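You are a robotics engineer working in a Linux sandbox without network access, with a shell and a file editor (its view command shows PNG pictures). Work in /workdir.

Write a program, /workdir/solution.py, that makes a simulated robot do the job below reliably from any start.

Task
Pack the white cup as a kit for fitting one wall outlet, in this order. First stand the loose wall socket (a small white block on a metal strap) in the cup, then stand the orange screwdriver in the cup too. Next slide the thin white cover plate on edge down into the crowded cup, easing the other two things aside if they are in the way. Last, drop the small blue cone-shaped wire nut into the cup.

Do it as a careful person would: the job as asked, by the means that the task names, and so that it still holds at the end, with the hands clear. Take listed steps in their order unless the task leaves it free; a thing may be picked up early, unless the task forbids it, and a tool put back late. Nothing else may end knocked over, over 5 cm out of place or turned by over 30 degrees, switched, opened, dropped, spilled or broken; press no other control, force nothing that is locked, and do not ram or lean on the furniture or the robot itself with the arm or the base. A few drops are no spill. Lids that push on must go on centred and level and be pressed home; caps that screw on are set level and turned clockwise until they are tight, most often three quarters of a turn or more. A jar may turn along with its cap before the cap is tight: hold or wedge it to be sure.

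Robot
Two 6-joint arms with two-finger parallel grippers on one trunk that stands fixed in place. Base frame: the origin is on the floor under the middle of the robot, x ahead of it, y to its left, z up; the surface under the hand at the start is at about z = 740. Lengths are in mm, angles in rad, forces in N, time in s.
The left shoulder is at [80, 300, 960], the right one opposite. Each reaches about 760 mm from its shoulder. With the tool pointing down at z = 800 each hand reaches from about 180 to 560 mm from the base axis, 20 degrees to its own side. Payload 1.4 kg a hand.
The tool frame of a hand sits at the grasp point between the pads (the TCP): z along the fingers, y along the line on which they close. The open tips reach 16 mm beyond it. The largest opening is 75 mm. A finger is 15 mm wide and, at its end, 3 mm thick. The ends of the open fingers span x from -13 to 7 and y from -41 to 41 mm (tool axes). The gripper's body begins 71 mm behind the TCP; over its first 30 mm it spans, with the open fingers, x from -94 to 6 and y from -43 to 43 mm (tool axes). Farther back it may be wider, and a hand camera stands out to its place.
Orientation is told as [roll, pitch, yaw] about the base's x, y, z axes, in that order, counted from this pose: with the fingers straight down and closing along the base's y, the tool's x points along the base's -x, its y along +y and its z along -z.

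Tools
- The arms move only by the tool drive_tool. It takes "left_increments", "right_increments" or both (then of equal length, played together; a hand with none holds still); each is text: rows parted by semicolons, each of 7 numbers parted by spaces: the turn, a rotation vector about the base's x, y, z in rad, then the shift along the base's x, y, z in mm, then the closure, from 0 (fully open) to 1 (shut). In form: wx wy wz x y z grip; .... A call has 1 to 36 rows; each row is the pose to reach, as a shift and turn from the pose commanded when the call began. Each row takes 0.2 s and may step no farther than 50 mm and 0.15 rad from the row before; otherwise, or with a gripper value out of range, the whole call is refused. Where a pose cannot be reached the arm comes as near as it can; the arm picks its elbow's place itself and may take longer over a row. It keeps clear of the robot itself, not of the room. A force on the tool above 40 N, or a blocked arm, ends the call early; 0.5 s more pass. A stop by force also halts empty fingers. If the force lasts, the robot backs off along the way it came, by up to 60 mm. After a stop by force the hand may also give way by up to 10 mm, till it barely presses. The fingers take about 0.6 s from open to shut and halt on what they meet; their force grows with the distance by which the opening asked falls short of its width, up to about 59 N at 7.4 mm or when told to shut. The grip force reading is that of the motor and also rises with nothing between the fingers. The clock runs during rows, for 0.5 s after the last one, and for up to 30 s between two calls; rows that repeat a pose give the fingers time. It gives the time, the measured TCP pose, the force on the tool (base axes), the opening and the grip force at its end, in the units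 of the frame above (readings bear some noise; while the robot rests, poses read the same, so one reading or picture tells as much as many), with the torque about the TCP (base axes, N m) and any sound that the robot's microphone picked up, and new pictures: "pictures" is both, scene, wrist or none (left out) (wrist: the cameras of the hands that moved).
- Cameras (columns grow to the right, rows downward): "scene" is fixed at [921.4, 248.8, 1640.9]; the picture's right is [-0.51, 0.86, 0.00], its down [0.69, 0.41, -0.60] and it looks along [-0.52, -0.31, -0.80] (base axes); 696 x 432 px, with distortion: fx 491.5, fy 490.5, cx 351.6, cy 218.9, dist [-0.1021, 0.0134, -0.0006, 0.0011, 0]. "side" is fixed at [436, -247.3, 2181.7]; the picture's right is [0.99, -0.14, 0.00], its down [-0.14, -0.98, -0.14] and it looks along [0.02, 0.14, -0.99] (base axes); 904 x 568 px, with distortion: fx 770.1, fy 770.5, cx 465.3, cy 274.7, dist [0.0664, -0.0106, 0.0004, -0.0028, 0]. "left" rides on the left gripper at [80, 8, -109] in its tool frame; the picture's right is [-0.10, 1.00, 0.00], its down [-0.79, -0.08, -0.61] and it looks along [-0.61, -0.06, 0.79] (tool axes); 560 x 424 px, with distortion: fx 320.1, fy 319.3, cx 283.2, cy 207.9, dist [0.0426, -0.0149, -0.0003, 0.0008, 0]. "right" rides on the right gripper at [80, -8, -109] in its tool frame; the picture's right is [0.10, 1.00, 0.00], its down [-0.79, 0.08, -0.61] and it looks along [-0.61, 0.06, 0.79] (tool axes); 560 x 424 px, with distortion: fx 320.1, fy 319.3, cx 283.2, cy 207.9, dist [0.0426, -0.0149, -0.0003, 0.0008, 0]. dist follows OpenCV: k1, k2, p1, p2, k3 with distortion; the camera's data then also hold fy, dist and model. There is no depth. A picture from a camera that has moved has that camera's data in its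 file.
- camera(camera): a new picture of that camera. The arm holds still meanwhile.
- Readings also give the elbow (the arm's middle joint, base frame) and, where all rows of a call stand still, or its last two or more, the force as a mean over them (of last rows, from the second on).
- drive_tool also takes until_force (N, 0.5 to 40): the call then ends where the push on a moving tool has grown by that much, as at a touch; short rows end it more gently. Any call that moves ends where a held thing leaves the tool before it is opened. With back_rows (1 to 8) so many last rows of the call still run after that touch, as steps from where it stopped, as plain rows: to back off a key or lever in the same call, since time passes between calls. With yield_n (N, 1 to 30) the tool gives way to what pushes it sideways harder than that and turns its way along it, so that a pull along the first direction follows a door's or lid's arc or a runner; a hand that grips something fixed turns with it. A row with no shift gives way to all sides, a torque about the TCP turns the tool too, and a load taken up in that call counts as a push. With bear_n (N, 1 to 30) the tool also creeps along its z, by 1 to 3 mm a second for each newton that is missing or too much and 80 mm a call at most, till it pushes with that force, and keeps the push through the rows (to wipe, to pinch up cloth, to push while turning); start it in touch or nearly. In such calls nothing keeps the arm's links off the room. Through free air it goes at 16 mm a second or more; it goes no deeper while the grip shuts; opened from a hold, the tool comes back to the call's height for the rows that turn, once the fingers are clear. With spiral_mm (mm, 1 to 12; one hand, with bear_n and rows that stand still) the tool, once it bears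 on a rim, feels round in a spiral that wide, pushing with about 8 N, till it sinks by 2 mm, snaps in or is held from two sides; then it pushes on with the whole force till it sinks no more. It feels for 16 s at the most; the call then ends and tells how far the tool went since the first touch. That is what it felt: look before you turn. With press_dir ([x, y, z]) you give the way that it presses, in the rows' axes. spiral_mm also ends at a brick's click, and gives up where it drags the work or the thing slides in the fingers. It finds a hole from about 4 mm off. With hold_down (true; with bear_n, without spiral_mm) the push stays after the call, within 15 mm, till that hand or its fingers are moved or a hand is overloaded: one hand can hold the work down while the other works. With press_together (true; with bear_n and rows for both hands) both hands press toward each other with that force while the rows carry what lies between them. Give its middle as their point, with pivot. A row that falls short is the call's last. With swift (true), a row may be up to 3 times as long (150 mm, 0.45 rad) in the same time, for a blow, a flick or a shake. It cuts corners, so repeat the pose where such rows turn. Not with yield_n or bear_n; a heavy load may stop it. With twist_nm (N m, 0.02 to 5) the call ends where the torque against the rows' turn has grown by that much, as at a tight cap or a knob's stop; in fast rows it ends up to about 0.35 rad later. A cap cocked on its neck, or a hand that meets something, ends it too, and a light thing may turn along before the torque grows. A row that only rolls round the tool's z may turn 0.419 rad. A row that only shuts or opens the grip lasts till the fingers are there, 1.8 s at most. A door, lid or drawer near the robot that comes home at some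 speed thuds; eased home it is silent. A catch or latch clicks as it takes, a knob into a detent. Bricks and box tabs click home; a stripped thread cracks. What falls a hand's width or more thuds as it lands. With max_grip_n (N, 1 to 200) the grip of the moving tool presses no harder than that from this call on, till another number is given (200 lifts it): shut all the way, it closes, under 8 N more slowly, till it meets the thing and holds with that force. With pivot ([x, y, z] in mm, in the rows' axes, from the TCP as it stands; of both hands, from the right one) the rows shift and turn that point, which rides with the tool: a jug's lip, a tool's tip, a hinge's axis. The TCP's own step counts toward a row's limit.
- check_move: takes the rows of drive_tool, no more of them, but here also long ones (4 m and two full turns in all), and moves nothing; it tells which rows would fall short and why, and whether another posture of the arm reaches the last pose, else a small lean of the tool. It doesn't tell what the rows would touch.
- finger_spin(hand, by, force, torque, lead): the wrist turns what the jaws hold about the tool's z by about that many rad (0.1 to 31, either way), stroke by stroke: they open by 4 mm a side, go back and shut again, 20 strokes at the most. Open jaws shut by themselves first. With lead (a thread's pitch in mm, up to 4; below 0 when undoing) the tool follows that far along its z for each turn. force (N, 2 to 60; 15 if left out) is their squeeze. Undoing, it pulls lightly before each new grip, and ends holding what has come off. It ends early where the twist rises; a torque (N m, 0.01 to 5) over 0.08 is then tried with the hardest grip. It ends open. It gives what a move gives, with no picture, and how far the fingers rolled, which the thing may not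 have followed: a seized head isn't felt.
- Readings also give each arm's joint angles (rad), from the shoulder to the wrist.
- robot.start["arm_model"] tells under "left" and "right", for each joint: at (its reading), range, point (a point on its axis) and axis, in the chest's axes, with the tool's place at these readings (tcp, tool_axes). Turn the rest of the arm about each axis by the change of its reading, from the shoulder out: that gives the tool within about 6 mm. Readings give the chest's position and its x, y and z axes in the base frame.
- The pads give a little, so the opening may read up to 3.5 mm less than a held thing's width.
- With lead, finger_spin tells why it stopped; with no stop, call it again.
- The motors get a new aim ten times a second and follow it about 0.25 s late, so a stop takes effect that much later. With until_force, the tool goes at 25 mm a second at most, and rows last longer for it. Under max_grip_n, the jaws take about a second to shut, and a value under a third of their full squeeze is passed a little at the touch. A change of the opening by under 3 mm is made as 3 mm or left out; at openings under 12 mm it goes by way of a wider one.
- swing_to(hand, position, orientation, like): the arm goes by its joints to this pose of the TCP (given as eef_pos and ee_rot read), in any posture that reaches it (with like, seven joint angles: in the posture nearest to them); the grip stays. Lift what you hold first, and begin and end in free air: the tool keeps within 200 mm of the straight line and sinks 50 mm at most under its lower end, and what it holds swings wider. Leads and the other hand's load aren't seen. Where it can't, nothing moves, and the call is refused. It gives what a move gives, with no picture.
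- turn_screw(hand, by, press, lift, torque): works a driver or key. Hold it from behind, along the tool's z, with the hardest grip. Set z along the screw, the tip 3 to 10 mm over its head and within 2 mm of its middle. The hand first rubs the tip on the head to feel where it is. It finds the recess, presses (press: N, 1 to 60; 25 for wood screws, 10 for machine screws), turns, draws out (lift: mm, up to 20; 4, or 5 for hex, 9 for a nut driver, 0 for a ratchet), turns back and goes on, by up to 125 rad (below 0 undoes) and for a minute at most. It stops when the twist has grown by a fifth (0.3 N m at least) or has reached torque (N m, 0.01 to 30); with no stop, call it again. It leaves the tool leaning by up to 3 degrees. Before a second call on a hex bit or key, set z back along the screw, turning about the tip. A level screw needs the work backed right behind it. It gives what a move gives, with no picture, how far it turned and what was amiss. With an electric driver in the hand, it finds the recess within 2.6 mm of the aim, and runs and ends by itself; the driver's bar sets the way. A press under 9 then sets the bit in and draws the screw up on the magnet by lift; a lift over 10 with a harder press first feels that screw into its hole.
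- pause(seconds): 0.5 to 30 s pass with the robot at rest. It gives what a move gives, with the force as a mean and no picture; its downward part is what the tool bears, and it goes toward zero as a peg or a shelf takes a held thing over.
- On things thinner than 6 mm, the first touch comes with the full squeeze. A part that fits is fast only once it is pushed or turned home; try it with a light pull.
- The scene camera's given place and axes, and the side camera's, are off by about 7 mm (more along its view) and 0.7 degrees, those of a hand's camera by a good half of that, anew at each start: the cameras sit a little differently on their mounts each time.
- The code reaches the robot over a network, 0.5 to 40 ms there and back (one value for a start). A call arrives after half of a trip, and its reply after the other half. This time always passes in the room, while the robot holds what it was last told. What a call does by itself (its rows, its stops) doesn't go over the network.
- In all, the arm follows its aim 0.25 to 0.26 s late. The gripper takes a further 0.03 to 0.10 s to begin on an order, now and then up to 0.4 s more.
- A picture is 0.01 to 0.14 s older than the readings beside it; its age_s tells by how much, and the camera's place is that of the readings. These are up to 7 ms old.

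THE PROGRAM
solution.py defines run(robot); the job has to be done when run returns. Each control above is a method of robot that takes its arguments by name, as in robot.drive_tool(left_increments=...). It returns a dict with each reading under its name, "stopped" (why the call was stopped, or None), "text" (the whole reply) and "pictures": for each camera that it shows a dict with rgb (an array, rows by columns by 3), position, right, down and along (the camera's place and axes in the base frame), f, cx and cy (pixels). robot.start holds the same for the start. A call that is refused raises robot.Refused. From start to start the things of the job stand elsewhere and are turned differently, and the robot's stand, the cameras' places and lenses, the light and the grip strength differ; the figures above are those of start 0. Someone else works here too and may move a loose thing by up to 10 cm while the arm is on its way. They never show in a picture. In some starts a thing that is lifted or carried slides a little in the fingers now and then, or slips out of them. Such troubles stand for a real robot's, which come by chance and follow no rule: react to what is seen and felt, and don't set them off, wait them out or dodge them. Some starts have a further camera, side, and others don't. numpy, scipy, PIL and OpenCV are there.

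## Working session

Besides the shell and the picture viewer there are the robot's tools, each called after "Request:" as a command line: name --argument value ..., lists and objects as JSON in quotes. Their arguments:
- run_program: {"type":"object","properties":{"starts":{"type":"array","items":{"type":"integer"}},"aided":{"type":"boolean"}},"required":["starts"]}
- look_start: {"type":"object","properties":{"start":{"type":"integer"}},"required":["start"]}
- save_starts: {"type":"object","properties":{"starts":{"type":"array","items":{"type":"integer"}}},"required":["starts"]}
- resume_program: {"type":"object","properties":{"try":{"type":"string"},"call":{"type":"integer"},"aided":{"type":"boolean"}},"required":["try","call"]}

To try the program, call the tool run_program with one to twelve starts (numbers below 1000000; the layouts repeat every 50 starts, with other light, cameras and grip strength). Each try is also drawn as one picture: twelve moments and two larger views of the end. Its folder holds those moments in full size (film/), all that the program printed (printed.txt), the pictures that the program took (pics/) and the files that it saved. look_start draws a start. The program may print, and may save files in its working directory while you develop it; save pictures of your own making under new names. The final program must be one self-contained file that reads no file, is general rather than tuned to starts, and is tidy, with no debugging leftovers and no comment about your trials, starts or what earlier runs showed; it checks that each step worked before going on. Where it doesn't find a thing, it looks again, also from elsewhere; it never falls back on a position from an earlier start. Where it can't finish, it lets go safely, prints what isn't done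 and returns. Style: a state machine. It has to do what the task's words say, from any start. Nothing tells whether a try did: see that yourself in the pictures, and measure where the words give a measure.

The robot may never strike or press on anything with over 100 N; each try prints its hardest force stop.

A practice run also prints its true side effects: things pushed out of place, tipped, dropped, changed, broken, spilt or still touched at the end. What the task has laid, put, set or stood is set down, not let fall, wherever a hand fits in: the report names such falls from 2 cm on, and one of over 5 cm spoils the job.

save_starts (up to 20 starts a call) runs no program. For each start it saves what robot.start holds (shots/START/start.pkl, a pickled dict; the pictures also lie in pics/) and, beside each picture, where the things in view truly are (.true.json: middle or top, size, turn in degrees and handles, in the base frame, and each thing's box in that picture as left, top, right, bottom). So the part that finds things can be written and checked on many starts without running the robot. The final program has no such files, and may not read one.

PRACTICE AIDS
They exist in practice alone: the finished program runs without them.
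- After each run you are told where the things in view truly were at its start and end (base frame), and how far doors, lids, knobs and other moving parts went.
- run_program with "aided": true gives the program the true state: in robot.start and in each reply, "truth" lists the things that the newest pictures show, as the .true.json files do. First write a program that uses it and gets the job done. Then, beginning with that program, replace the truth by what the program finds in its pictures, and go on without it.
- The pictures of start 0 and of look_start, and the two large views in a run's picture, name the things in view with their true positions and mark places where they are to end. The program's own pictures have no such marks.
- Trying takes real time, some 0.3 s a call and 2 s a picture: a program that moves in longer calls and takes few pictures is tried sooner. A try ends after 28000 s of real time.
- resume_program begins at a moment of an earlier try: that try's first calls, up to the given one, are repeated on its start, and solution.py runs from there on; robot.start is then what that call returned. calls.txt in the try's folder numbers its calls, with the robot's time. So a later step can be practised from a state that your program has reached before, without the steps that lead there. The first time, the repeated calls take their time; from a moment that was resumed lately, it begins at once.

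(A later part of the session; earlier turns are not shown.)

```bash
cd /workdir; cat dev/src/05_hand.py dev/src/06_plan.py
```

```text
# --------------------------------------------------------------------------------------- hands

FULL_OPENING = 75.0
FRICTION = np.array([0.14, 0.64, 0.28, 0.18, 0.13, 0.15]) * DEG    # how far a joint trails its aim
AIM_RANGE = (JOINT_RANGE[:, 0] + [0.01, 0.01, FOREARM_BEND + 0.06, 0.01, 0.01, 0.01],
             JOINT_RANGE[:, 1] - 0.01)
MAX_SAG = np.array([0.4, 0.8, 0.8, 2.2, 0.6, 0.8]) * DEG


class Load:
    """A thing in a hand, with its pose in the tool's axes and its width between the fingers."""

    def __init__(self, name, pose, width=0.0):
        self.name, self.pose, self.width = name, pose, width

    def corners(self):
        length, width, top = SHAPES[self.name].half
        if self.name == 'screwdriver':
            slices = [(-102, 14, 14), (-50, 17, 17), (5, 13, 13), (55, 3, 3), (102, 3, 3)]
        else:
            slices = [(x * length, width, top / 2) for x in (-1, 0, 1)]
        return self.pose @ [[x, a * y, b * z] for x, y, z in slices for a in (-1, 1) for b in (-1, 1)]


class Hand:
    """One arm. Its methods take and give true poses, by way of the errors found so far."""

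    def __init__(self, robot, side, bench):
        self.robot, self.side, self.bench = robot, side, bench
        self.take_readings(robot.start)
        self.aim = self.read            # the pose last commanded, as the readings would give it
        self.way = np.zeros(6)          # which way each joint last turned
        self.sag = np.zeros(6)          # how far each joint gives under the load
        self.closure = 0.0
        self.load = None
        self.trail = []                 # where its straight moves began, since it last travelled
        self.picture = robot.start['pictures'][side]
        self.given_mount = self.read.inverse() @ camera_pose(self.picture)
        self.mount, self.mount_errors = self.given_mount, []
        self.refine_mount(self.picture)

    def take_readings(self, reply):
        roll, pitch, yaw = reply[self.side + '_ee_rot']
        self.read = Pose(reply[self.side + '_eef_pos'],
                         about_z(yaw) @ about_y(pitch) @ about_x(roll) @ FINGERS_DOWN)
        self.opening = reply[self.side + '_opening']

    @property
    def pose(self):
        return self.bench.true_pose(self.side, self.read)

    @property
    def joints(self):
        return inverse(self.side, self.read)[0]

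    def margin(self, pose):
        return self.bench.joints_for(self.side, pose)[1]

    # --- seeing

    def refine_mount(self, picture):
        """Find how the camera truly sits from where it sees the open fingers."""
        view, fingers = View(picture, self.mount), finger_outline(self.opening)
        guess = Pose()
        if len(self.mount_errors) < 3:
            guess = slide(view, lambda eye: fingers, [guess], 11, 10)
        seen = fit(view, lambda eye: fingers, guess, (6, 6, 6, 0.2, 0.2, 0.2))
        if seen.score > 0.65:
            self.mount_errors.append(self.given_mount.twist_to(seen.pose.inverse() @ self.mount))
            self.mount = self.given_mount.twisted(np.median(self.mount_errors, axis=0))

    def shade(self, camera, tool, load=True):
        """Leave out of a picture what the gripper and its load hide."""
        for hull in gripper_hulls(self.opening):
            camera.blind(tool @ hull)
        if load and self.load:
            camera.blind(tool @ self.load.corners())
        return camera

    def shoot(self):
        self.picture = self.robot.camera(camera=self.side)['pictures'][self.side]
        self.read = camera_pose(self.picture) @ self.given_mount.inverse()
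        if self.opening > 50 and not self.load and len(self.mount_errors) < 7:
            self.refine_mount(self.picture)

    def view(self):
        """The last picture, placed in the room."""
        return self.shade(View(self.picture, self.pose @ self.mount), self.pose)

    def own_view(self):
        """The last picture, placed in the tool's axes."""
        return self.shade(View(self.picture, self.mount, FAINT_NEAR), Pose(), load=False)

    # --- moving

    def drive(self, aims, **options):
        """Command these aims, in as many rows as they need."""
        rows = [self.aim]
        for aim in aims:
            rows += line(rows[-1], aim, 45.0, 0.14)
        for first in range(1, len(rows), 36):
            twists = [self.aim.twist_to(row) for row in rows[first:first + 36]]
            text = '; '.join(' '.join('%.4f' % v for v in (*t[3:], *t[:3], self.closure))
                             for t in twists)
            reply = self.robot.drive_tool(**{self.side + '_increments': text}, **options)
            self.take_readings(reply)
            fell_short = re.search(r'as far as the arm can:[^(]*\b%d\b' % len(twists), reply['text'])
            self.aim = self.read if reply['stopped'] or fell_short else self.aim.twisted(twists[-1])
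            if self.load and (self.opening < self.load.width / 2
                              or 'left the tool' in (reply['stopped'] or '')):
                load, self.load = self.load, None
                self.bench.put(load.name, self.pose @ load.pose, 60.0)
                raise Trouble(f'the {load.name} slipped out of the {self.side} hand')
            if reply['stopped']:
                raise Trouble(f'the {self.side} arm was stopped: {reply["stopped"]}')

    def follow(self, poses):
        """Pass through poses, a row each, aiming past each by the joints' friction."""
        at, aims = self.joints, []
        for pose in poses:
            goal = self.bench.joints_for(self.side, pose)[0]
            turning = np.abs(goal - at) > 0.06 * DEG
            self.way = np.where(turning, np.sign(goal - at), self.way)
            at = np.where(turning, goal, at)
            aim = np.clip(goal + self.sag + self.way * FRICTION, *AIM_RANGE)
            aims.append(forward(self.side, aim)[0])
        self.drive(aims)

    def move(self, *poses, step=15.0):
        """Go through poses in straight lines."""
        path = [self.pose]
        self.trail.append(self.pose)
        for pose in poses:
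            path += line(path[-1], pose, step, step / 200)
        self.follow(path[1:])

    def settle(self, pose, tolerance=1.0, step=15.0):
        """Go to a pose in free air, and lead the aim until the soft joints have come to it."""
        self.move(pose, step=step)
        for _ in range(4):
            miss = self.pose.twist_to(pose)
            if max(norm(miss[:3]), 80 * norm(miss[3:])) <= tolerance:
                return
            error = self.bench.joints_for(self.side, pose)[0] - self.joints
            self.sag += error * np.where(error * self.way > 0, 0.9, 0.4)
            self.sag = np.clip(self.sag, -MAX_SAG, MAX_SAG)
            self.follow([pose])

    def relax(self):
        """Stop pressing on whatever the hand has met."""
        self.way = np.zeros(6)
        self.drive([forward(self.side, self.joints + self.sag)[0]])

    def grip(self, force):
        self.closure = 1.0
        self.drive([self.aim] * 6, max_grip_n=force)

    def loosen_grip(self):
        """Take the squeeze off, so that the load is let go without a jolt."""
        self.drive([self.aim] * 2, max_grip_n=2)

    def open(self, opening=FULL_OPENING):
        self.load, self.closure = None, 1 - opening / FULL_OPENING
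        self.drive([self.aim] * 4)
        self.sag = np.zeros(6)


# ------------------------------------------------------------------------------------ planning

MIN_MARGIN = 0.04       # least distance of a joint from its limit
LOW_CLUTTER = 34.0      # how high unseen things on the table are taken to stand
LIFT = UP * 60


GRIPPER_BODY = np.vstack([lattice((-94, -69, -44, -19, 6), (-43, -15, 15, 43), (-71, -101)),
                          lattice((-76, -44, -12), (-30, 30), (-130, -165)),
                          lattice((-140, -108), (-30, 0, 30), (-135, -195)),
                          lattice((67, 93), (-21, 21), (-105, -135)),
                          lattice((10, 38), (0,), (-118,))])
FINGER = np.array([[7, 0, 16], [-4, 0, 16], [7, 3, 14], [-4, 3, 14], [7.5, 4, 0], [-13, 3, 2],
                   [8, 6, -14], [-28, 5, -15], [8, 14, -35], [-46, 8, -35], [8, 23, -56],
                   [-30, 23, -56], [-60, 23, -56], [-90, 23, -56], [-90, 0, -56], [-66, 0, -45]])


def finger_points(opening):
    return np.vstack([FINGER * [1, s, 1] + [0, s * opening / 2, 0] for s in (1, -1)])


class Block:
    """An upright obstacle whose footprint is a rectangle with a border."""

    def __init__(self, pose, length, width, border, top):
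        self.pose, self.half, self.border, self.top = pose, np.array([length, width]), border, top

    def gap(self, points):
        local = np.abs((points - self.pose.p) @ self.pose.R[:, :2]) - self.half
        level = np.linalg.norm(np.maximum(local, 0), axis=-1) + np.minimum(local.max(-1), 0)
        return np.maximum(level - self.border, points[..., 2] - self.top).min()


CHEST = Block(Pose([0, 0, 0]), 125, 420, 0, 935)


def thing_block(name, pose):
    length, width, top = SHAPES[name].half
    if length == width:
        return Block(pose, 0, 0, length, TABLE + top)
    return Block(pose, length, width, 0, TABLE + top)


def gap(blocks, points):
    return min(block.gap(points) for block in blocks)


def hand_gap(blocks, pose, opening, load=None):
    """How far a gripper and its load are from the obstacles and, near enough, from the table."""
    points = np.vstack([GRIPPER_BODY, finger_points(opening)] + ([load.corners()] if load else []))
    points = pose @ points
    return min(gap(blocks, points), points[:, 2].min() - TABLE - LOW_CLUTTER)


def joint_path(side, stops):
    """Poses along even sweeps of the joints from each stop to the next."""
    joints = [inverse(side, stop)[0] for stop in stops]
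    path = []
    for a, b in zip(joints, joints[1:]):
        count = max(2, math.ceil(max(np.abs(b - a) / [0.05, 0.06, 0.08, 0.11, 0.11, 0.12])))
        path += [forward(side, a + (b - a) * k / count)[0] for k in (*range(1, count + 1), count)]
    return path


def perch(side, point):
    """A high, half-folded pose that faces a point."""
    yaw = outward(side, point)
    return Pose(shoulder(side) + heading(yaw) * 400 + UP * 135, tool_axes(yaw, 40 * DEG))


def route(hand, goal, blocks):
    """The plainest path to a goal that keeps clear of the obstacles, or else the clearest."""
    start, side = hand.pose, hand.side

    def clearance(pose):
        return hand_gap(blocks, pose, hand.opening, hand.load)

    def raised(pose):
        back = -heading(outward(side, pose.p))
        return [[]] + [[pose + shift] for shift in (UP * 60, UP * 40 + back * 70, UP * 130,
                                                    UP * 130 + back * 90)
                       if hand.margin(pose + shift) > 0]

    ways = [first + last for first in raised(start) for last in raised(goal)]
    ways.sort(key=len)
    ways += [way[:1] + [perch(side, start.p), perch(side, goal.p)] + way[1:] for way in ways]
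    wanted = min(25.0, clearance(start) - 3, clearance(goal) - 3)
    best = None
    for way in ways:
        path = joint_path(side, [start] + way + [goal])
        least = min(clearance(pose) for pose in path)
        if least >= wanted:
            return path
        if best is None or least > best[0]:
            best = least, path
    return best[1]


def viewpoints(hand, points, blocks, distance, slopes, azimuths=None):
    """Tool poses from which a hand's camera sees these points, the best first."""
    camera = hand.shade(Camera(hand.picture, hand.mount), Pose())
    target, side, now = points.mean(0), hand.side, hand.joints
    if azimuths is None:
        azimuths = outward(side, target) + np.array([0, -25, 25, -50, 50]) * DEG
    ranked = []
    for (rank, azimuth), slope, pitch, yaw, scale in itertools.product(
            enumerate(azimuths), slopes, range(-40, 70, 10), (-28, 0, 28), (1.0, 1.15, 1.35)):
        if not 35 <= slope + pitch <= 95:
            continue
        eye = target + distance * scale * (UP * math.sin(slope * DEG)
                                           - heading(azimuth) * math.cos(slope * DEG))
        axes = tool_axes(azimuth + yaw * DEG, pitch * DEG)
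        pose = Pose(eye - axes @ hand.mount.p, axes)
        local = pose.inverse() @ points
        share = camera.shows(local).mean()
        if share > 0.5:
            joints, margin = inverse(side, pose)
            if margin > 0.06:
                off_middle = norm(camera.project(local.mean(0)) - camera.middle + [0, 70]) / 300
                ranked.append((3 * share - scale - 0.3 * off_middle - 0.25 * norm(joints - now)
                               - 0.06 * rank, pose))
    for _, pose in sorted(ranked, key=lambda item: -item[0]):
        if hand.margin(pose) > MIN_MARGIN and hand_gap(blocks, pose, hand.opening, hand.load) > 25:
            yield pose


def resting_pose(side):
    """Folded up over the table's edge, where the arm hides nothing from the fixed cameras."""
    yaw = 15 * DEG * SIDES[side]
    return Pose(shoulder(side) + heading(yaw) * 250 + UP * 85, tool_axes(yaw, 25 * DEG))


HALF_TURN = Pose(R=about_z(math.pi))


class Grip:
    """How a thing is taken from the table."""

    def __init__(self, name, places, slants, tips, opening, width, force, slack=4.5,
                 either_way=False):
        self.name, self.opening, self.force = name, opening, force
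        self.widths = width - slack, width + slack      # what the shut fingers may read
        self.bulk = np.vstack([GRIPPER_BODY, finger_points(opening), finger_points(width)])
        self.grasps = []    # the tool's poses in the thing's axes, the best first
        for along, slant in itertools.product(places, np.array(slants) * DEG):
            depth = 16 * math.sin(slant) + max(13 * math.cos(slant), -7 * math.cos(slant))
            place = [along - 16 * math.cos(slant), 0, TABLE + tips + depth - SHAPES[name].height]
            axes = about_y(slant - math.pi / 2) @ np.diag([1.0, -1.0, -1.0])
            self.grasps.append(Pose(place, axes))
            if either_way:
                self.grasps.append(Pose(place, HALF_TURN.R @ axes))

    def holds(self, hand):
        return self.widths[0] < hand.opening < self.widths[1]

    def narrowed(self, worth):
        """This grip with just the grasps that are worth 1 or more, or else with the best one."""
        grip = copy.copy(self)
        grip.grasps = [g for g in self.grasps if worth(g) >= 1] or [max(self.grasps, key=worth)]
        return grip


# Places are the fingertips' along the thing's x, tips their height; slants are from x to the fingers.
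PACKING_GRIPS = {
    'socket': Grip('socket', [-45.5], [62, 66, 58, 70], tips=6, opening=45, width=17.5, force=30),
    'screwdriver': Grip('screwdriver', [-59], [76, 72, 80, 84],
                        tips=2.5, opening=56, width=32, force=45),
    'plate': Grip('plate', [-48], [66, 70, 62, 74], tips=0, opening=75, width=69.5, force=30),
    'nut': Grip('nut', [0], [125, 115, 105, 95, 85, 75],
                tips=4, opening=40, width=17, force=20, slack=11),
}
SHIFTING_GRIPS = {
    'socket': Grip('socket', [0], [90, 100, 80, 110, 70, 120, 130],
                   tips=3, opening=60, width=33, force=35),
    'screwdriver': Grip('screwdriver', [-7], [90, 100, 80, 110, 120],
                        tips=2.5, opening=48, width=25, force=45, either_way=True),
    'plate': Grip('plate', [0, 42, -42], [90, 100, 80, 110, 120],
                  tips=0, opening=75, width=69.5, force=30),
}


def straddle(tool, side, out, up):
    """A grasp rolled about one fingertip so that the other is raised, then shifted out and up."""
    across = side * tool.R[:, 1]
    tip = tool @ [0, side * FULL_OPENING / 2, 16]
    return tool.turned_about(tip, turn(np.cross(UP, across) * 9 * DEG)) + (across * out + UP * up)


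def ways_round(name, pose):
    """The poses in which a resting thing looks the same."""
    if name == 'nut':
        return [Pose(pose.p, about_z(yaw * DEG)) for yaw in range(0, 360, 15)]
    return [pose] if name == 'screwdriver' else [pose, pose @ HALF_TURN]


def ease(side, tool, grip, blocks):
    """How easily a hand gets down to a grasp: 1 with room to spare, 0 at the limit."""
    reach = inverse(side, tool)[1] / 0.14
    if reach <= 0:
        return reach
    clearance = gap(blocks, tool @ grip.bulk) / 22
    return min(1.0, reach, clearance, inverse(side, tool + LIFT)[1] / 0.14)


class Pick:
    """A hand, a grip, and the tool's pose in the axes of the thing turned one way round."""

    def __init__(self, side, grip, thing, grasp, worth):
        self.side, self.grip, self.thing, self.grasp, self.worth = side, grip, thing, grasp, worth


def picks(sides, grip, pose, blocks):
    """The ways to pick a thing up, the best first."""
    found = []
    for side, thing, (rank, grasp) in itertools.product(sides, ways_round(grip.name, pose),
                                                        enumerate(grip.grasps)):
        tool = thing @ grasp
        worth = ease(side, tool, grip, blocks)
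        if worth > 0:
            worth -= 0.15 * rank / len(grip.grasps) + 0.02 * abs(inverse(side, tool)[0][5])
            found.append(Pick(side, grip, thing, grasp, worth))
    return sorted(found, key=lambda pick: -pick.worth)


def footprint(name, pose):
    length, width, _ = SHAPES[name].half
    return pose @ lattice(np.linspace(-length, length, 7), (-width, 0, width), (0,)) * [1, 1, 0]


def room(name, spot, blocks, near_edge):
    """How well a spot on the table takes a thing: 1 with room to spare, 0 at the limit."""
    points = footprint(name, spot)
    return min(gap(blocks, points) / 35, (points[:, 0].min() - near_edge + 6) / 8)


def plan_shift(final, pose, blocks, near_edge):
    """A pick, and a free spot to put the thing down on from which the final grip can take it."""
    name, grasp, best = final.name, final.grasps[0], (0.0, None, None)
    holds = picks(SIDES, SHIFTING_GRIPS[name], pose, blocks)
    places = lattice(near_edge + np.arange(45, 180, 25), np.arange(-20, 460, 30), (pose.p[2],))
    for place in sorted(places, key=lambda place: norm(place - pose.p)):
        for yaw in np.arange(75, 286, 15) * DEG:
            spot = Pose(place, about_z(outward('left', place) + yaw))
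            worth = min(ease('left', spot @ grasp, final, blocks),
                        room(name, spot, blocks, near_edge)) - norm(place - pose.p) / 2000
            for hold, end in itertools.product(holds[:10] if worth > best[0] else (),
                                               ways_round(name, spot)):
                both = min(worth, hold.worth,
                           ease(hold.side, end @ hold.grasp, hold.grip, blocks))
                if both > best[0]:
                    best = both, hold, end
    return best


def plan_put_down(hand, blocks, near_edge):
    """The nearest free spot on which a hand can put its load down."""
    load, height = hand.load, SHAPES[hand.load.name].height
    places = lattice(near_edge + np.arange(45, 180, 25), np.arange(-300, 460, 30), (height,))
    for place in sorted(places, key=lambda place: norm(place - hand.pose.p)):
        for yaw, flip in itertools.product(np.arange(0, 360, 20) * DEG, (0, math.pi)):
            spot = Pose(place, about_z(yaw) @ about_x(flip))
            tool = spot @ load.pose.inverse()
            if (tool.R[2, 2] < 0 and room(load.name, spot, blocks, near_edge) > 0.7
                    and ease(hand.side, tool, SHIFTING_GRIPS['plate'], blocks) > 0.5):
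                return spot
    return None


def meeting(load, grasp):
    """A pose between the arms where the left hand can take a load over from the right hand."""
    def reach(thing):
        return min(inverse('right', thing @ load.pose.inverse())[1],
                   *(inverse('left', thing @ grasp @ Pose([0, 0, -back]))[1] for back in (0, 70)))

    return max((Pose([x, 0, 1010], about_z(yaw * DEG) @ about_y(tip * DEG) @ about_x(math.pi / 2))
                for x in (380, 400, 420) for tip in range(0, 181, 15) for yaw in (-15, 0, 15)),
               key=reach)
```

```bash
cd /workdir; sed -n 1,330p dev/src/07_job.py
```

```text
# ----------------------------------------------------------------------------------------- job

ORDER = ('socket', 'screwdriver', 'plate', 'nut')
PATIENCE = 14           # how many setbacks the job may have
MAX_STEPS = 250
BACK = Pose([0, 0, -70])

# Places of a thing's foot in the cup's axes, with y toward the side that the screwdriver's handle
# is to lean to, and the least and most lean toward x that a thing has on its way in.
HOVER = {'socket': (3, 0, 128), 'screwdriver': (-18, 0, 128), 'plate': (-24, 0, 128),
         'nut': (-12, -14, 145)}
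LEANS = {'socket': (1, 5), 'screwdriver': (-1, 9), 'plate': (-4, 2)}
HANDLE_BEARING = 72 * DEG


class Job:
    """The state machine. Each state is a method that returns the next state."""

    def __init__(self, robot):
        self.robot, self.bench = robot, Bench()
        self.hands = {side: Hand(robot, side, self.bench) for side in SIDES}
        self.left, self.right = self.hands['left'], self.hands['right']
        self.todo = list(ORDER)
        self.setbacks = 0
        self.hints = {}             # where the fixed cameras last showed each thing, best first
        self.near_edge = BENCH[1, 0]    # the table reaches at least this far toward the robot
        self.facing = 0.0           # the heading of the cup's x
        self.side = 1               # 1 if the cup's y is to the left, -1 if to the right
        self.packed = {}            # how the things stand in the cup, in its axes
        self.cup_is_fresh = False   # whether the left hand has found it since taking its load
        self.pick = self.spot = None

    def run(self):
        state = self.begin
        for _ in range(MAX_STEPS):
            try:
                state = state()
            except (Trouble, self.robot.Refused) as trouble:
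                print('Setback:', trouble)
                self.setbacks += getattr(trouble, 'weight', 1)
                state = self.recover if self.setbacks <= PATIENCE else None
            if not state:
                break
        self.finish()

    @property
    def name(self):
        return self.todo[0]

    # --- getting about

    def blocks(self, but=None):
        """The obstacles, leaving one thing out."""
        blocks = [CHEST] + [thing_block(name, self.bench.pose(name))
                            for name in self.bench.known if name != but]
        for name, pose in self.bench.clutter.items():
            blocks += [Block(pose, *part[:3], TABLE + part[3]) for part in CLUTTER[name].bulk]
        if 'screwdriver' in self.packed:
            neck, butt = self.cup_frame() @ self.packed['screwdriver'] @ [[-5, 0, 0], [-102, 0, 0]]
            blocks.append(Block(Pose((neck + butt) / 2, about_z(bearing(butt - neck))),
                                norm((butt - neck)[:2]) / 2, 0, 18, butt[2] + 8))
        return blocks

    def travel(self, hand, goal, blocks=()):
        hand.trail = []
        hand.follow(route(hand, goal, self.blocks() + list(blocks)))

    def rest(self, hand, blocks=()):
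        if norm(hand.pose.p - resting_pose(hand.side).p) > 25:
            self.travel(hand, resting_pose(hand.side), blocks)

    def alone(self, hand):
        """Clear the other arm out of a hand's way."""
        self.rest(self.right if hand is self.left else self.left)
        return hand

    # --- finding things

    def survey(self):
        """Look at the whole bench with the fixed cameras."""
        held = [hand.load.name for hand in self.hands.values() if hand.load]
        sightings = {name: [] for name in ['cup'] + self.todo if name not in held}
        for hand in self.hands.values():
            self.rest(hand)
        for camera in sorted(set(self.robot.start['pictures']) - set(SIDES)):
            picture = self.robot.camera(camera=camera)['pictures'][camera]
            view = View(picture, camera_pose(picture))
            for name, found in sightings.items():
                for seen in find(view, name):
                    place = view.on_level(view.project(seen.pose.p), SHAPES[name].height)
                    found.append((seen.score, Pose(place, seen.pose.R)))
            for name in set(CLUTTER) - set(self.bench.clutter):
                self.note_clutter(view, name)
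        for name, found in sightings.items():
            self.hints[name] = []
            for score, pose in sorted(found, key=lambda item: -item[0]):
                if score > SHAPES[name].proof - 0.08 and all(norm(pose.p - other.p) > 60
                                                             for other in self.hints[name]):
                    self.hints[name].append(pose)
            if self.hints[name] and (name not in self.bench.known
                                     or norm(self.hints[name][0].p - self.bench.pose(name).p) > 45):
                self.bench.put(name, self.hints[name][0])

    def note_clutter(self, view, name):
        seen = find_clutter(view, name)
        if seen:
            self.bench.clutter[name] = seen.pose

    def sight(self, hand, name, radius, hidden=lambda view: view):
        """Find a thing in a hand's last picture, within a radius of where it is thought to be."""
        view, expected = hidden(hand.view()), self.bench.pose(name)
        if name != 'cup' and self.name != ORDER[0]:
            view.blind(self.cup_frame() @ MOUTH)
        window = np.array([expected.p[:2] - radius, expected.p[:2] + radius])
        for seen in find(view, name, window, expected)[:2]:
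            from_tool = hand.pose.inverse() @ seen.pose
            if seen.score > SHAPES[name].proof and self.bench.observe(name, seen, hand.side, hand.read):
                if name != 'cup':
                    self.near_edge = min(self.near_edge,
                                         footprint(name, self.bench.pose(name))[:, 0].min())
                return hand.pose @ from_tool
        return None

    def look(self, hand, name, radius=140):
        """Take a picture and find a thing in it, and also whatever else it shows well."""
        hand.shoot()
        seen = self.sight(hand, name, radius)
        if seen:
            view = hand.view()
            for other in sorted(self.bench.known - {name}):
                if view.shows(self.extent(other)).mean() > 0.85:
                    self.sight(hand, other, 40)
            for other in CLUTTER:
                self.note_clutter(view, other)
        return seen is not None

    def extent(self, name, border=0):
        """Points that a picture should show of a thing."""
        length, width, _ = SHAPES[name].half + border
        points = lattice((-length, 0, length), (-width, 0, width), (0,))
        if name == 'cup':
            points = np.vstack([CUP_RIM[40::4, :3], lattice((-30, 30), (-30, 30), (-60,))])
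        return self.bench.pose(name) @ points

    def visit(self, hand, name):
        """Look for a thing where it is thought to be, from up to two places."""
        slopes = (30, 40, 50, 60) if name == 'cup' else (40, 50, 60, 72, 85)
        tried = []
        for pose in viewpoints(hand, self.extent(name, 35), self.blocks(), 225, slopes):
            if all(norm(pose.p - other.p) > 70 for other in tried):
                self.travel(hand, pose)
                if self.look(hand, name):
                    return True
                tried.append(pose)
            if len(tried) == 2:
                break
        return False

    def looker(self, name):
        far_right = self.bench.pose(name).p[1] < (0 if name == 'screwdriver' else -130)
        return self.alone(self.right if far_right and name != 'cup' else self.left)

    def sweep(self, name):
        """Search the bench with the hands' cameras, part by part."""
        for x, y in ((440, 100), (440, 380), (600, 240), (440, -200), (560, -50)):
            hand = self.alone(self.left if y > 0 else self.right)
            part = lattice((-100, 0, 100), (-130, 0, 130), (0,)) + [x, y, TABLE]
            for pose in itertools.islice(viewpoints(hand, part, self.blocks(), 330, (45, 60)), 1):
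                self.travel(hand, pose)
                hand.shoot()
                for seen in find(hand.view(), name)[:1]:
                    if seen.score > SHAPES[name].proof - 0.08:
                        yield seen.pose

    def seek(self, name):
        """Get a close sighting: where the thing was, where the fixed cameras hint, or anywhere."""
        if name in self.bench.known and self.visit(self.looker(name), name):
            return
        self.survey()
        for hint in itertools.chain(self.hints[name][:3], self.sweep(name)):
            self.bench.put(name, hint)
            if self.visit(self.looker(name), name):
                return
        self.bench.known.discard(name)
        raise Missing(f'the {name} was not found')

    def take_post(self):
        """Bring the right hand's camera to where it sees the cup and the room over it from the side."""
        frame, left = self.cup_frame(), self.left.pose.p
        arm = Block(Pose((left + shoulder('left')) / 2, about_z(outward('left', left))),
                    norm((left - shoulder('left'))[:2]) / 2, 0, 70, 1400)
        points = frame @ np.vstack([lattice((-40, 40), (-40, 40), (0, 106)),
                                    lattice((-15,), (-30, 30), (150, 190, 235))])
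        self.right.closure = 0.0
        for pose in viewpoints(self.right, points, self.blocks() + [arm], 260, (15, 25),
                               self.facing + np.array([60, 65, 55, 50, 70, 45, 40, 80]) * DEG):
            self.travel(self.right, pose, [arm])
            return

    def cup_view(self, hand, cup):
        """A hand's last picture in the cup's axes, given where that picture shows the cup."""
        tool = self.cup_frame().inverse() @ (hand.pose - (cup.p - self.bench.pose('cup').p))
        return hand.shade(View(hand.picture, tool @ hand.mount), tool)

    def watch(self):
        """With the right hand's camera, find the cup, and how the left hand's load stands to it."""
        left, right, load = self.left, self.right, self.left.load
        right.shoot()
        cup = self.sight(right, 'cup', 130, lambda view: left.shade(view, left.pose))
        if cup and load and load.name != 'nut':
            tool = self.cup_frame().inverse() @ left.pose
            view = left.shade(self.cup_view(right, cup), tool, load=False)
            seen = find_held(view, load.name, tool, load.pose)
            self.trace('watch', left, seen, tool)
            if seen.score > 0.33:
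                load.pose = tool.inverse() @ seen.pose
        return cup is not None

    def trace(self, *args):
        pass

    # --- states: fetching

    def begin(self):
        self.survey()
        for name in self.bench.known - {'cup'}:
            self.near_edge = min(self.near_edge,
                                 footprint(name, self.bench.pose(name))[:, 0].min() + 20)
        return self.find_cup

    def find_cup(self):
        """Find the cup with the left hand, and let the right hand's camera learn where that is."""
        self.seek('cup')
        if self.name == ORDER[0]:
            self.facing = outward('left', self.bench.pose('cup').p)
            self.side = max((1, -1), key=self.room_for_handle)
        self.cup_is_fresh = bool(self.left.load)
        self.take_post()
        self.watch()
        if self.name in self.packed:
            return self.inspect
        return self.carry if self.left.load else self.locate

    def room_for_handle(self, side):
        """How far the screwdriver's handle would be from the things that are picked up after it."""
        handle = self.cup_frame() @ (80 * heading(side * HANDLE_BEARING))
        return min([150] + [norm(self.bench.pose(name).p - handle)
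                            for name in self.bench.known & {'plate', 'nut'}])

    def packing_grip(self):
        """The grip for the next thing, with the slants at which the arm can put it in the cup."""
        name, frame = self.name, self.cup_frame()

        def reach(grasp):
            return min(inverse('left', frame @ stood(name, UP * z, (lean, 0)) @ grasp)[1]
                       for z in (0, 150) for lean in LEANS[name]) / MIN_MARGIN

        return PACKING_GRIPS[name] if name == 'nut' else PACKING_GRIPS[name].narrowed(reach)

    def locate(self):
        self.cup_is_fresh = False
        self.seek(self.name)
        return self.choose

    def choose(self):
        """Take the thing for packing if the left hand can; else hand it over or shift it first."""
        name = self.name
        grip, pose, blocks = self.packing_grip(), self.bench.pose(name), self.blocks(but=name)
        options = [(pick.worth + 0.4, pick, None) for pick in picks(['left'], grip, pose, blocks)[:1]]
        if name == 'screwdriver':
            options += [(pick.worth + 0.3, pick, None)
                        for pick in picks(['right'], SHIFTING_GRIPS[name], pose, blocks)[:1]]
        if name in SHIFTING_GRIPS and not any(worth > 0.95 for worth, _, _ in options):
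            options.append(plan_shift(grip, pose, blocks, self.near_edge))
        worth, self.pick, self.spot = max(options, key=lambda option: option[0],
                                          default=(0, None, None))
        self.trace('choose', worth)
        if not self.pick:
            raise Trouble(f'no hand can get at the {name}')
        return self.approach

    def thing(self):
        """The thing's pose as last seen, turned the way round that the pick has it."""
        return min(ways_round(self.name, self.bench.pose(self.name)),
                   key=lambda pose: norm(self.pick.thing.twist_to(pose)[3:]))

    def approach(self):
        """Bring the open fingers over the thing, making sure that it is still there."""
        hand, name = self.alone(self.hands[self.pick.side]), self.name
        hand.closure = 1 - self.pick.grip.opening / FULL_OPENING
        self.travel(hand, self.thing() @ self.pick.grasp + LIFT)
        if not self.look(hand, name):
            raise Trouble(f'the {name} is not where it was')
        moved = self.pick.thing.twist_to(self.thing())
        if norm(moved[:3]) > 12 or norm(moved[3:]) > 8 * DEG:
            return self.choose
        return self.grasp

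    def line_up(self, hand, height):
        """Hover over the grasp, and give the thing's pose as the hand's camera sees it from there."""
        hand.settle(self.thing() @ self.pick.grasp + UP * height, 2.0, step=10)
        hand.shoot()
        seen = self.sight(hand, self.name, 20)
        thing = self.thing()
        if not seen or self.name == 'nut':
            return thing
        twists = [thing.twist_to(pose) for pose in ways_round(self.name, seen)]
        return thing.twisted(min(twists, key=lambda twist: norm(twist[3:])) * [1, 1, 0.6, 0.4, 0.4, 1])

    def span_plate(self, hand, tool):
        """Get the fingers down on both sides of the plate: one against its edge, then the other."""
        def freedom(side):
            pose = straddle(tool, side, 5, 3)
            return min(hand.margin(pose) / 0.1,
                       gap(self.blocks(but='plate'), pose @ self.pick.grip.bulk) / 15)

        side = max((1, -1), key=freedom)
        hand.move(straddle(tool, side, 5, 12), step=5)
        hand.settle(straddle(tool, side, 5, 3), 1.2, step=4)
        hand.move(straddle(tool, side, -4.5, 2.5), step=3)
        self.trace('at grasp', hand, tool)
        tool = tool - side * 4.5 * tool.R[:, 1]
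        hand.move(tool + UP * 2, tool - UP * 3, step=3)
        hand.relax()

    def grasp(self):
        hand, name, grip = self.hands[self.pick.side], self.name, self.pick.grip
        thing = self.line_up(hand, 20 if name == 'plate' else 32)
```

```bash
cd /workdir; sed -n 330,610p dev/src/07_job.py
```

```text
        thing = self.line_up(hand, 20 if name == 'plate' else 32)
        tool = thing @ self.pick.grasp
        if name == 'plate':
            self.span_plate(hand, tool)
        else:
            hand.settle(tool + UP * 10, 1.2, step=8)
            hand.move(tool, step=4)
        self.trace('at grasp', hand, tool)
        hand.grip(grip.force)
        self.trace('gripped', hand)
        if not grip.holds(hand):
            hand.open(grip.opening)
            hand.move(tool + LIFT)
            raise Trouble(f'the fingers did not close on the {name} as they should')
        held = hand.pose.inverse() @ thing
        held.p[1] = 0
        hand.load = Load(name, held, hand.opening)
        self.bench.known.discard(name)
        hand.move(tool + UP * 25, tool + LIFT)
        if self.spot:
            return self.shift
        return self.carry if hand is self.left else self.hand_over

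    def put_down(self, hand, spot):
        name, opening = hand.load.name, min(FULL_OPENING, hand.load.width + 24)
        tool = spot @ hand.load.pose.inverse()
        self.travel(hand, tool + LIFT)
        hand.settle(tool + UP * 14, 2.0)
        hand.move(tool - UP * 3, step=4)
        hand.relax()
        self.trace('shifted', hand, tool)
        hand.open(opening)
        self.bench.put(name, spot, 6.0)
        hand.move(tool + UP * 20, tool + LIFT)

    def shift(self):
        """Put the thing down again, where the left hand can take it for packing."""
        self.put_down(self.hands[self.pick.side], self.spot)
        return self.choose

    def hand_over(self):
        """Pass the screwdriver from the right hand to the left, which takes it from behind."""
        left, right, grip = self.left, self.right, self.packing_grip()
        grasp = Pose(R=about_x(math.pi)) @ Pose([-62, 0, -4], grip.grasps[0].R)
        thing = meeting(right.load, grasp)
        self.travel(right, thing @ right.load.pose.inverse())
        thing = right.pose @ right.load.pose
        left.closure = 0.0
        self.travel(left, thing @ grasp @ Pose([30, 0, -70]),
                    [Block(Pose(thing.p - [0, 100, 0]), 110, 100, 15, 1200)])
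        for stand_off, aside in (([30, 0, -70], 16), ([8, 0, -36], 6)):
            left.settle(thing @ grasp @ Pose(stand_off), 3.0)
            left.shoot()
            seen = find_in_fingers(left.own_view(), 'screwdriver', left.pose.inverse() @ thing, aside)
            self.trace('meet', left, seen, left.pose.inverse() @ thing)
            if seen.score > 0.3:
                thing = left.pose @ seen.pose
        left.settle(thing @ grasp, 1.5, step=8)
        left.grip(grip.force)
        self.trace('gripped', left)
        if not grip.holds(left):
            left.open()
            left.move(left.pose @ BACK)
            raise Trouble('the left hand missed the screwdriver')
        left.load = Load('screwdriver', grasp.inverse() @ Pose(R=about_x(math.pi)), left.opening)
        right.open(60)
        right.move(right.pose @ BACK)
        self.rest(right, [Block(Pose(thing.p + [0, 100, 0]), 110, 100, 15, 1200)])
        return self.carry

    # --- states: packing

    def cup_frame(self):
        return Pose([*self.bench.pose('cup').p[:2], FLOOR], about_z(self.facing))

    def standing(self, foot, lean=(0, 0)):
        """The left tool's pose that stands its load on a place in the cup, leaning by degrees."""
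        load, frame = self.left.load, self.cup_frame()
        foot = np.array(foot) * [1, self.side, 1]

        def tool(extra):
            if load.name == 'nut':
                axes = tool_axes(self.facing, (62 - extra) * DEG)
                return Pose(frame @ foot - axes @ load.pose.p, axes)
            return (frame @ stood(load.name, foot, (lean[0] + extra, lean[1] * self.side))
                    @ load.pose.inverse())

        return max((tool(extra) for extra in sorted(range(-10, 11), key=abs)),
                   key=lambda pose: min(self.left.margin(pose), 0.02))

    def carry(self):
        """Bring the load over the cup, coming from the side that is free."""
        hand, place = self.alone(self.left), np.array(HOVER[self.name])
        self.travel(hand, self.standing(place + [-30, 0, 22]))
        hand.settle(self.standing(place + [0, 0, 6]), 3.0, step=10)
        return self.align

    def align(self):
        """Check from the side that the load is over the cup, and put that right."""
        cup = self.bench.pose('cup').p
        self.bench.loosen('cup', 4.0)
        self.take_post()
        if not self.watch() and not self.cup_is_fresh:
            raise Trouble('the cup is not where it was')
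        if norm(self.bench.pose('cup').p - cup) > 15:
            return self.carry
        self.left.settle(self.standing(HOVER[self.name]), 1.2)
        self.trace('hover', self.left)
        return {'socket': self.stand_socket, 'screwdriver': self.stand_screwdriver,
                'plate': self.slide_plate, 'nut': self.drop_nut}[self.name]

    def foot(self):
        """Where in the cup the foot of the left hand's load is."""
        load = self.left.load
        place = self.cup_frame().inverse() @ (self.left.pose @ load.pose @ FOOT[load.name])
        return place * [1, self.side, 1]

    def lower(self, *stages, step=4):
        """Move the load through stages (foot, lean), and tell whether it came down so far."""
        self.left.move(*(self.standing(*stage) for stage in stages), step=step)
        self.trace('h%d' % stages[-1][0][2], self.left)
        return self.foot()[2] < max(stages[-1][0][2], 0) + (6 if self.name == 'plate' else 12)

    def let_go(self, opening, *way_out):
        """Open the left hand, and leave by shifts given as (back along the fingers, up)."""
        hand, load = self.left, self.left.load
        self.trace('down', hand)
        hand.loosen_grip()
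        self.packed[load.name] = self.cup_frame().inverse() @ hand.pose @ load.pose
        hand.open(opening)
        pose = hand.pose
        hand.move(*(pose @ Pose([0, 0, -back]) + UP * up for back, up in way_out), step=10)
        return self.inspect

    def stand_socket(self):
        """Stand the socket with its back to the far wall, leaning so that the fingers clear the rim."""
        slant = math.degrees(math.acos(self.left.load.pose.R[2, 0]))
        lean = min(max(4, slant - 64), 8)
        x = 14 - 1.5 * lean
        self.left.move(self.standing((3, -1, 80), (1, 0)), step=10)
        self.left.settle(self.standing((x - 1, -2, 16), (lean, 0)), 1.5, step=10)
        self.trace('h16', self.left)
        if not self.lower(((x, -2, -3), (lean, 0)), step=3):
            raise Trouble('the socket did not reach the floor of the cup')
        return self.let_go(30, (10, 22), (60, 50))

    def stand_screwdriver(self):
        """Stand the screwdriver across the cup, in front of the socket, with its neck on the rim.

        On the way its tip sweeps the floor, which sets the socket up again if its foot has slid out.
        """
        way = heading(HANDLE_BEARING)
        sweep = heading(self.side * bearing(-self.packed['socket'].R[:, 2]))
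        self.left.settle(self.standing(-25 * sweep + UP * 50, (5, 0)), 1.5, step=12)
        if not self.lower(*((-30 * sweep + UP * z, (6, 0)) for z in (30, 13))):
            raise Trouble('something was in the way of the screwdriver')
        self.left.move(self.standing((1, 0, 13)), step=4)
        self.trace('swept', self.left)
        self.left.settle(self.standing(-24 * way + UP * 14, 24 * way), 2.0, step=8)
        self.trace('h14', self.left)
        if not self.lower((-29 * way + UP * 7, 27 * way), (-30 * way - UP * 1, 27.5 * way), step=3):
            raise Trouble('the screwdriver did not reach the floor of the cup')
        self.left.relax()
        return self.let_go(FULL_OPENING, (40, 0), (80, 10))

    def slide_plate(self):
        """Put the plate in corner first, and slide it down along the screwdriver."""
        self.left.settle(self.standing((-22, 3, 119), (0, -10)), 1.2)
        self.left.settle(self.standing((-9, 3, 119), (0, -10)), 1.2, step=5)
        self.trace('h119', self.left)
        for stages in ((((-9, 3, 103), (0, -10)),),
                       (((-9, -3, 103), (0, -10)), ((-9, -3, 93), (0, -9)), ((-9, 0, 75), (0, 0))),
                       (((-8, 0, 48), (-1, 0)),), (((-7, 0, 25), (-2, 0)),), (((-5, 0, 2), (-2, 0)),)):
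            if not self.lower(*stages):
                return self.ease_aside
        self.left.relax()
        return self.let_go(FULL_OPENING, (20, 4), (70, 25))

    def ease_aside(self):
        """Ease what stops the plate toward the far wall, and draw the plate out to try again."""
        foot = self.foot() * [1, 0, 1]
        self.left.move(*(self.standing(foot + shift) for shift in ([0, 0, 4], [8, 0, 8], [0, 0, 12])),
                       step=3)
        raise Trouble('something was in the way of the plate')

    def drop_nut(self):
        """Drop the nut before the plate, or behind it if the plate leans on the near rim."""
        top = self.packed['plate'] @ [-57, 0, 0]
        self.left.settle(self.standing((-25, -4, 123) if top[0] > -11 else (2, -21, 123)), 1.5, step=8)
        return self.let_go(34, (15, 15), (70, 30))

    def inspect(self):
        """Make sure that the cup still stands, and that the thing is in it and not beside it."""
        hand, name = self.left, self.name
        hand.closure = 0.0
        self.bench.loosen('cup', 10.0)
        self.watch()
        self.alone(hand)
        if not self.visit(hand, 'cup'):
            self.seek('cup')
        view = self.cup_view(hand, self.sight(hand, 'cup', 20) or self.bench.pose('cup'))
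        seen = find_in_cup(view, name) if name != 'nut' else None
        self.trace('inspect', hand, seen)
        if seen and seen.score > 0.3:
            self.packed[name] = seen.pose
        elif self.lies_by_cup(name) or name not in self.packed:
            self.packed.pop(name, None)
            return self.locate
        self.bench.known.discard(name)
        self.todo.pop(0)
        return self.locate if self.todo else None

    def lies_by_cup(self, name):
        self.survey()
        for hint in self.hints[name][:2]:
            if norm((hint.p - self.cup_frame().p)[:2]) < 250:
                self.bench.put(name, hint)
                if self.visit(self.looker(name), name):
                    return True
        return False

    # --- states: setbacks

    def free(self, hand):
        """Take a hand out from among the things, back along the way that it came."""
        if hand.closure == 1 and not hand.load:
            hand.open(min(FULL_OPENING, hand.opening + 12))
        way = []
        for pose in [hand.pose] + hand.trail[::-1]:
            way.append(pose)
            if hand_gap(self.blocks(), pose, hand.opening, hand.load) > 12:
                break
        if way[1:]:
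            hand.move(*way[1:], step=8)

    def recover(self):
        """Get the hands clear, and take the step up again from what they hold."""
        left, right = self.left, self.right
        lost_at_cup = (self.name in self.bench.known and 'cup' in self.bench.known and norm(
            (self.bench.pose(self.name).p - self.cup_frame().p)[:2]) < 60)
        if left.load and right.load:
            right.open()
        if norm(left.pose.p - right.pose.p) < 130:
            empty = right if left.load else left
            empty.open()
            empty.move(empty.pose @ BACK)
        for hand in self.hands.values():
            self.free(hand)
        if left.load or right.load:
            self.bench.loosen('cup', 10.0)
            return self.shift if self.spot else self.find_cup if left.load else self.hand_over
        if 'cup' not in self.bench.known:
            return self.find_cup
        return self.inspect if lost_at_cup or self.name in self.packed else self.locate

    def finish(self):
        """Put down what is still held, fold the arms away, and tell what is not done."""
        for hand in self.hands.values():
            try:
                if self.todo:
                    self.free(hand)
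                spot = hand.load and plan_put_down(hand, self.blocks(), self.near_edge)
                if spot:
                    self.put_down(hand, spot)
                self.rest(hand)
            except (Trouble, self.robot.Refused) as trouble:
                print('Setback:', trouble)
        print('Not in the cup: ' + ', '.join(self.todo) if self.todo else 'The cup is packed.')


def run(robot):
    Job(robot).run()
```

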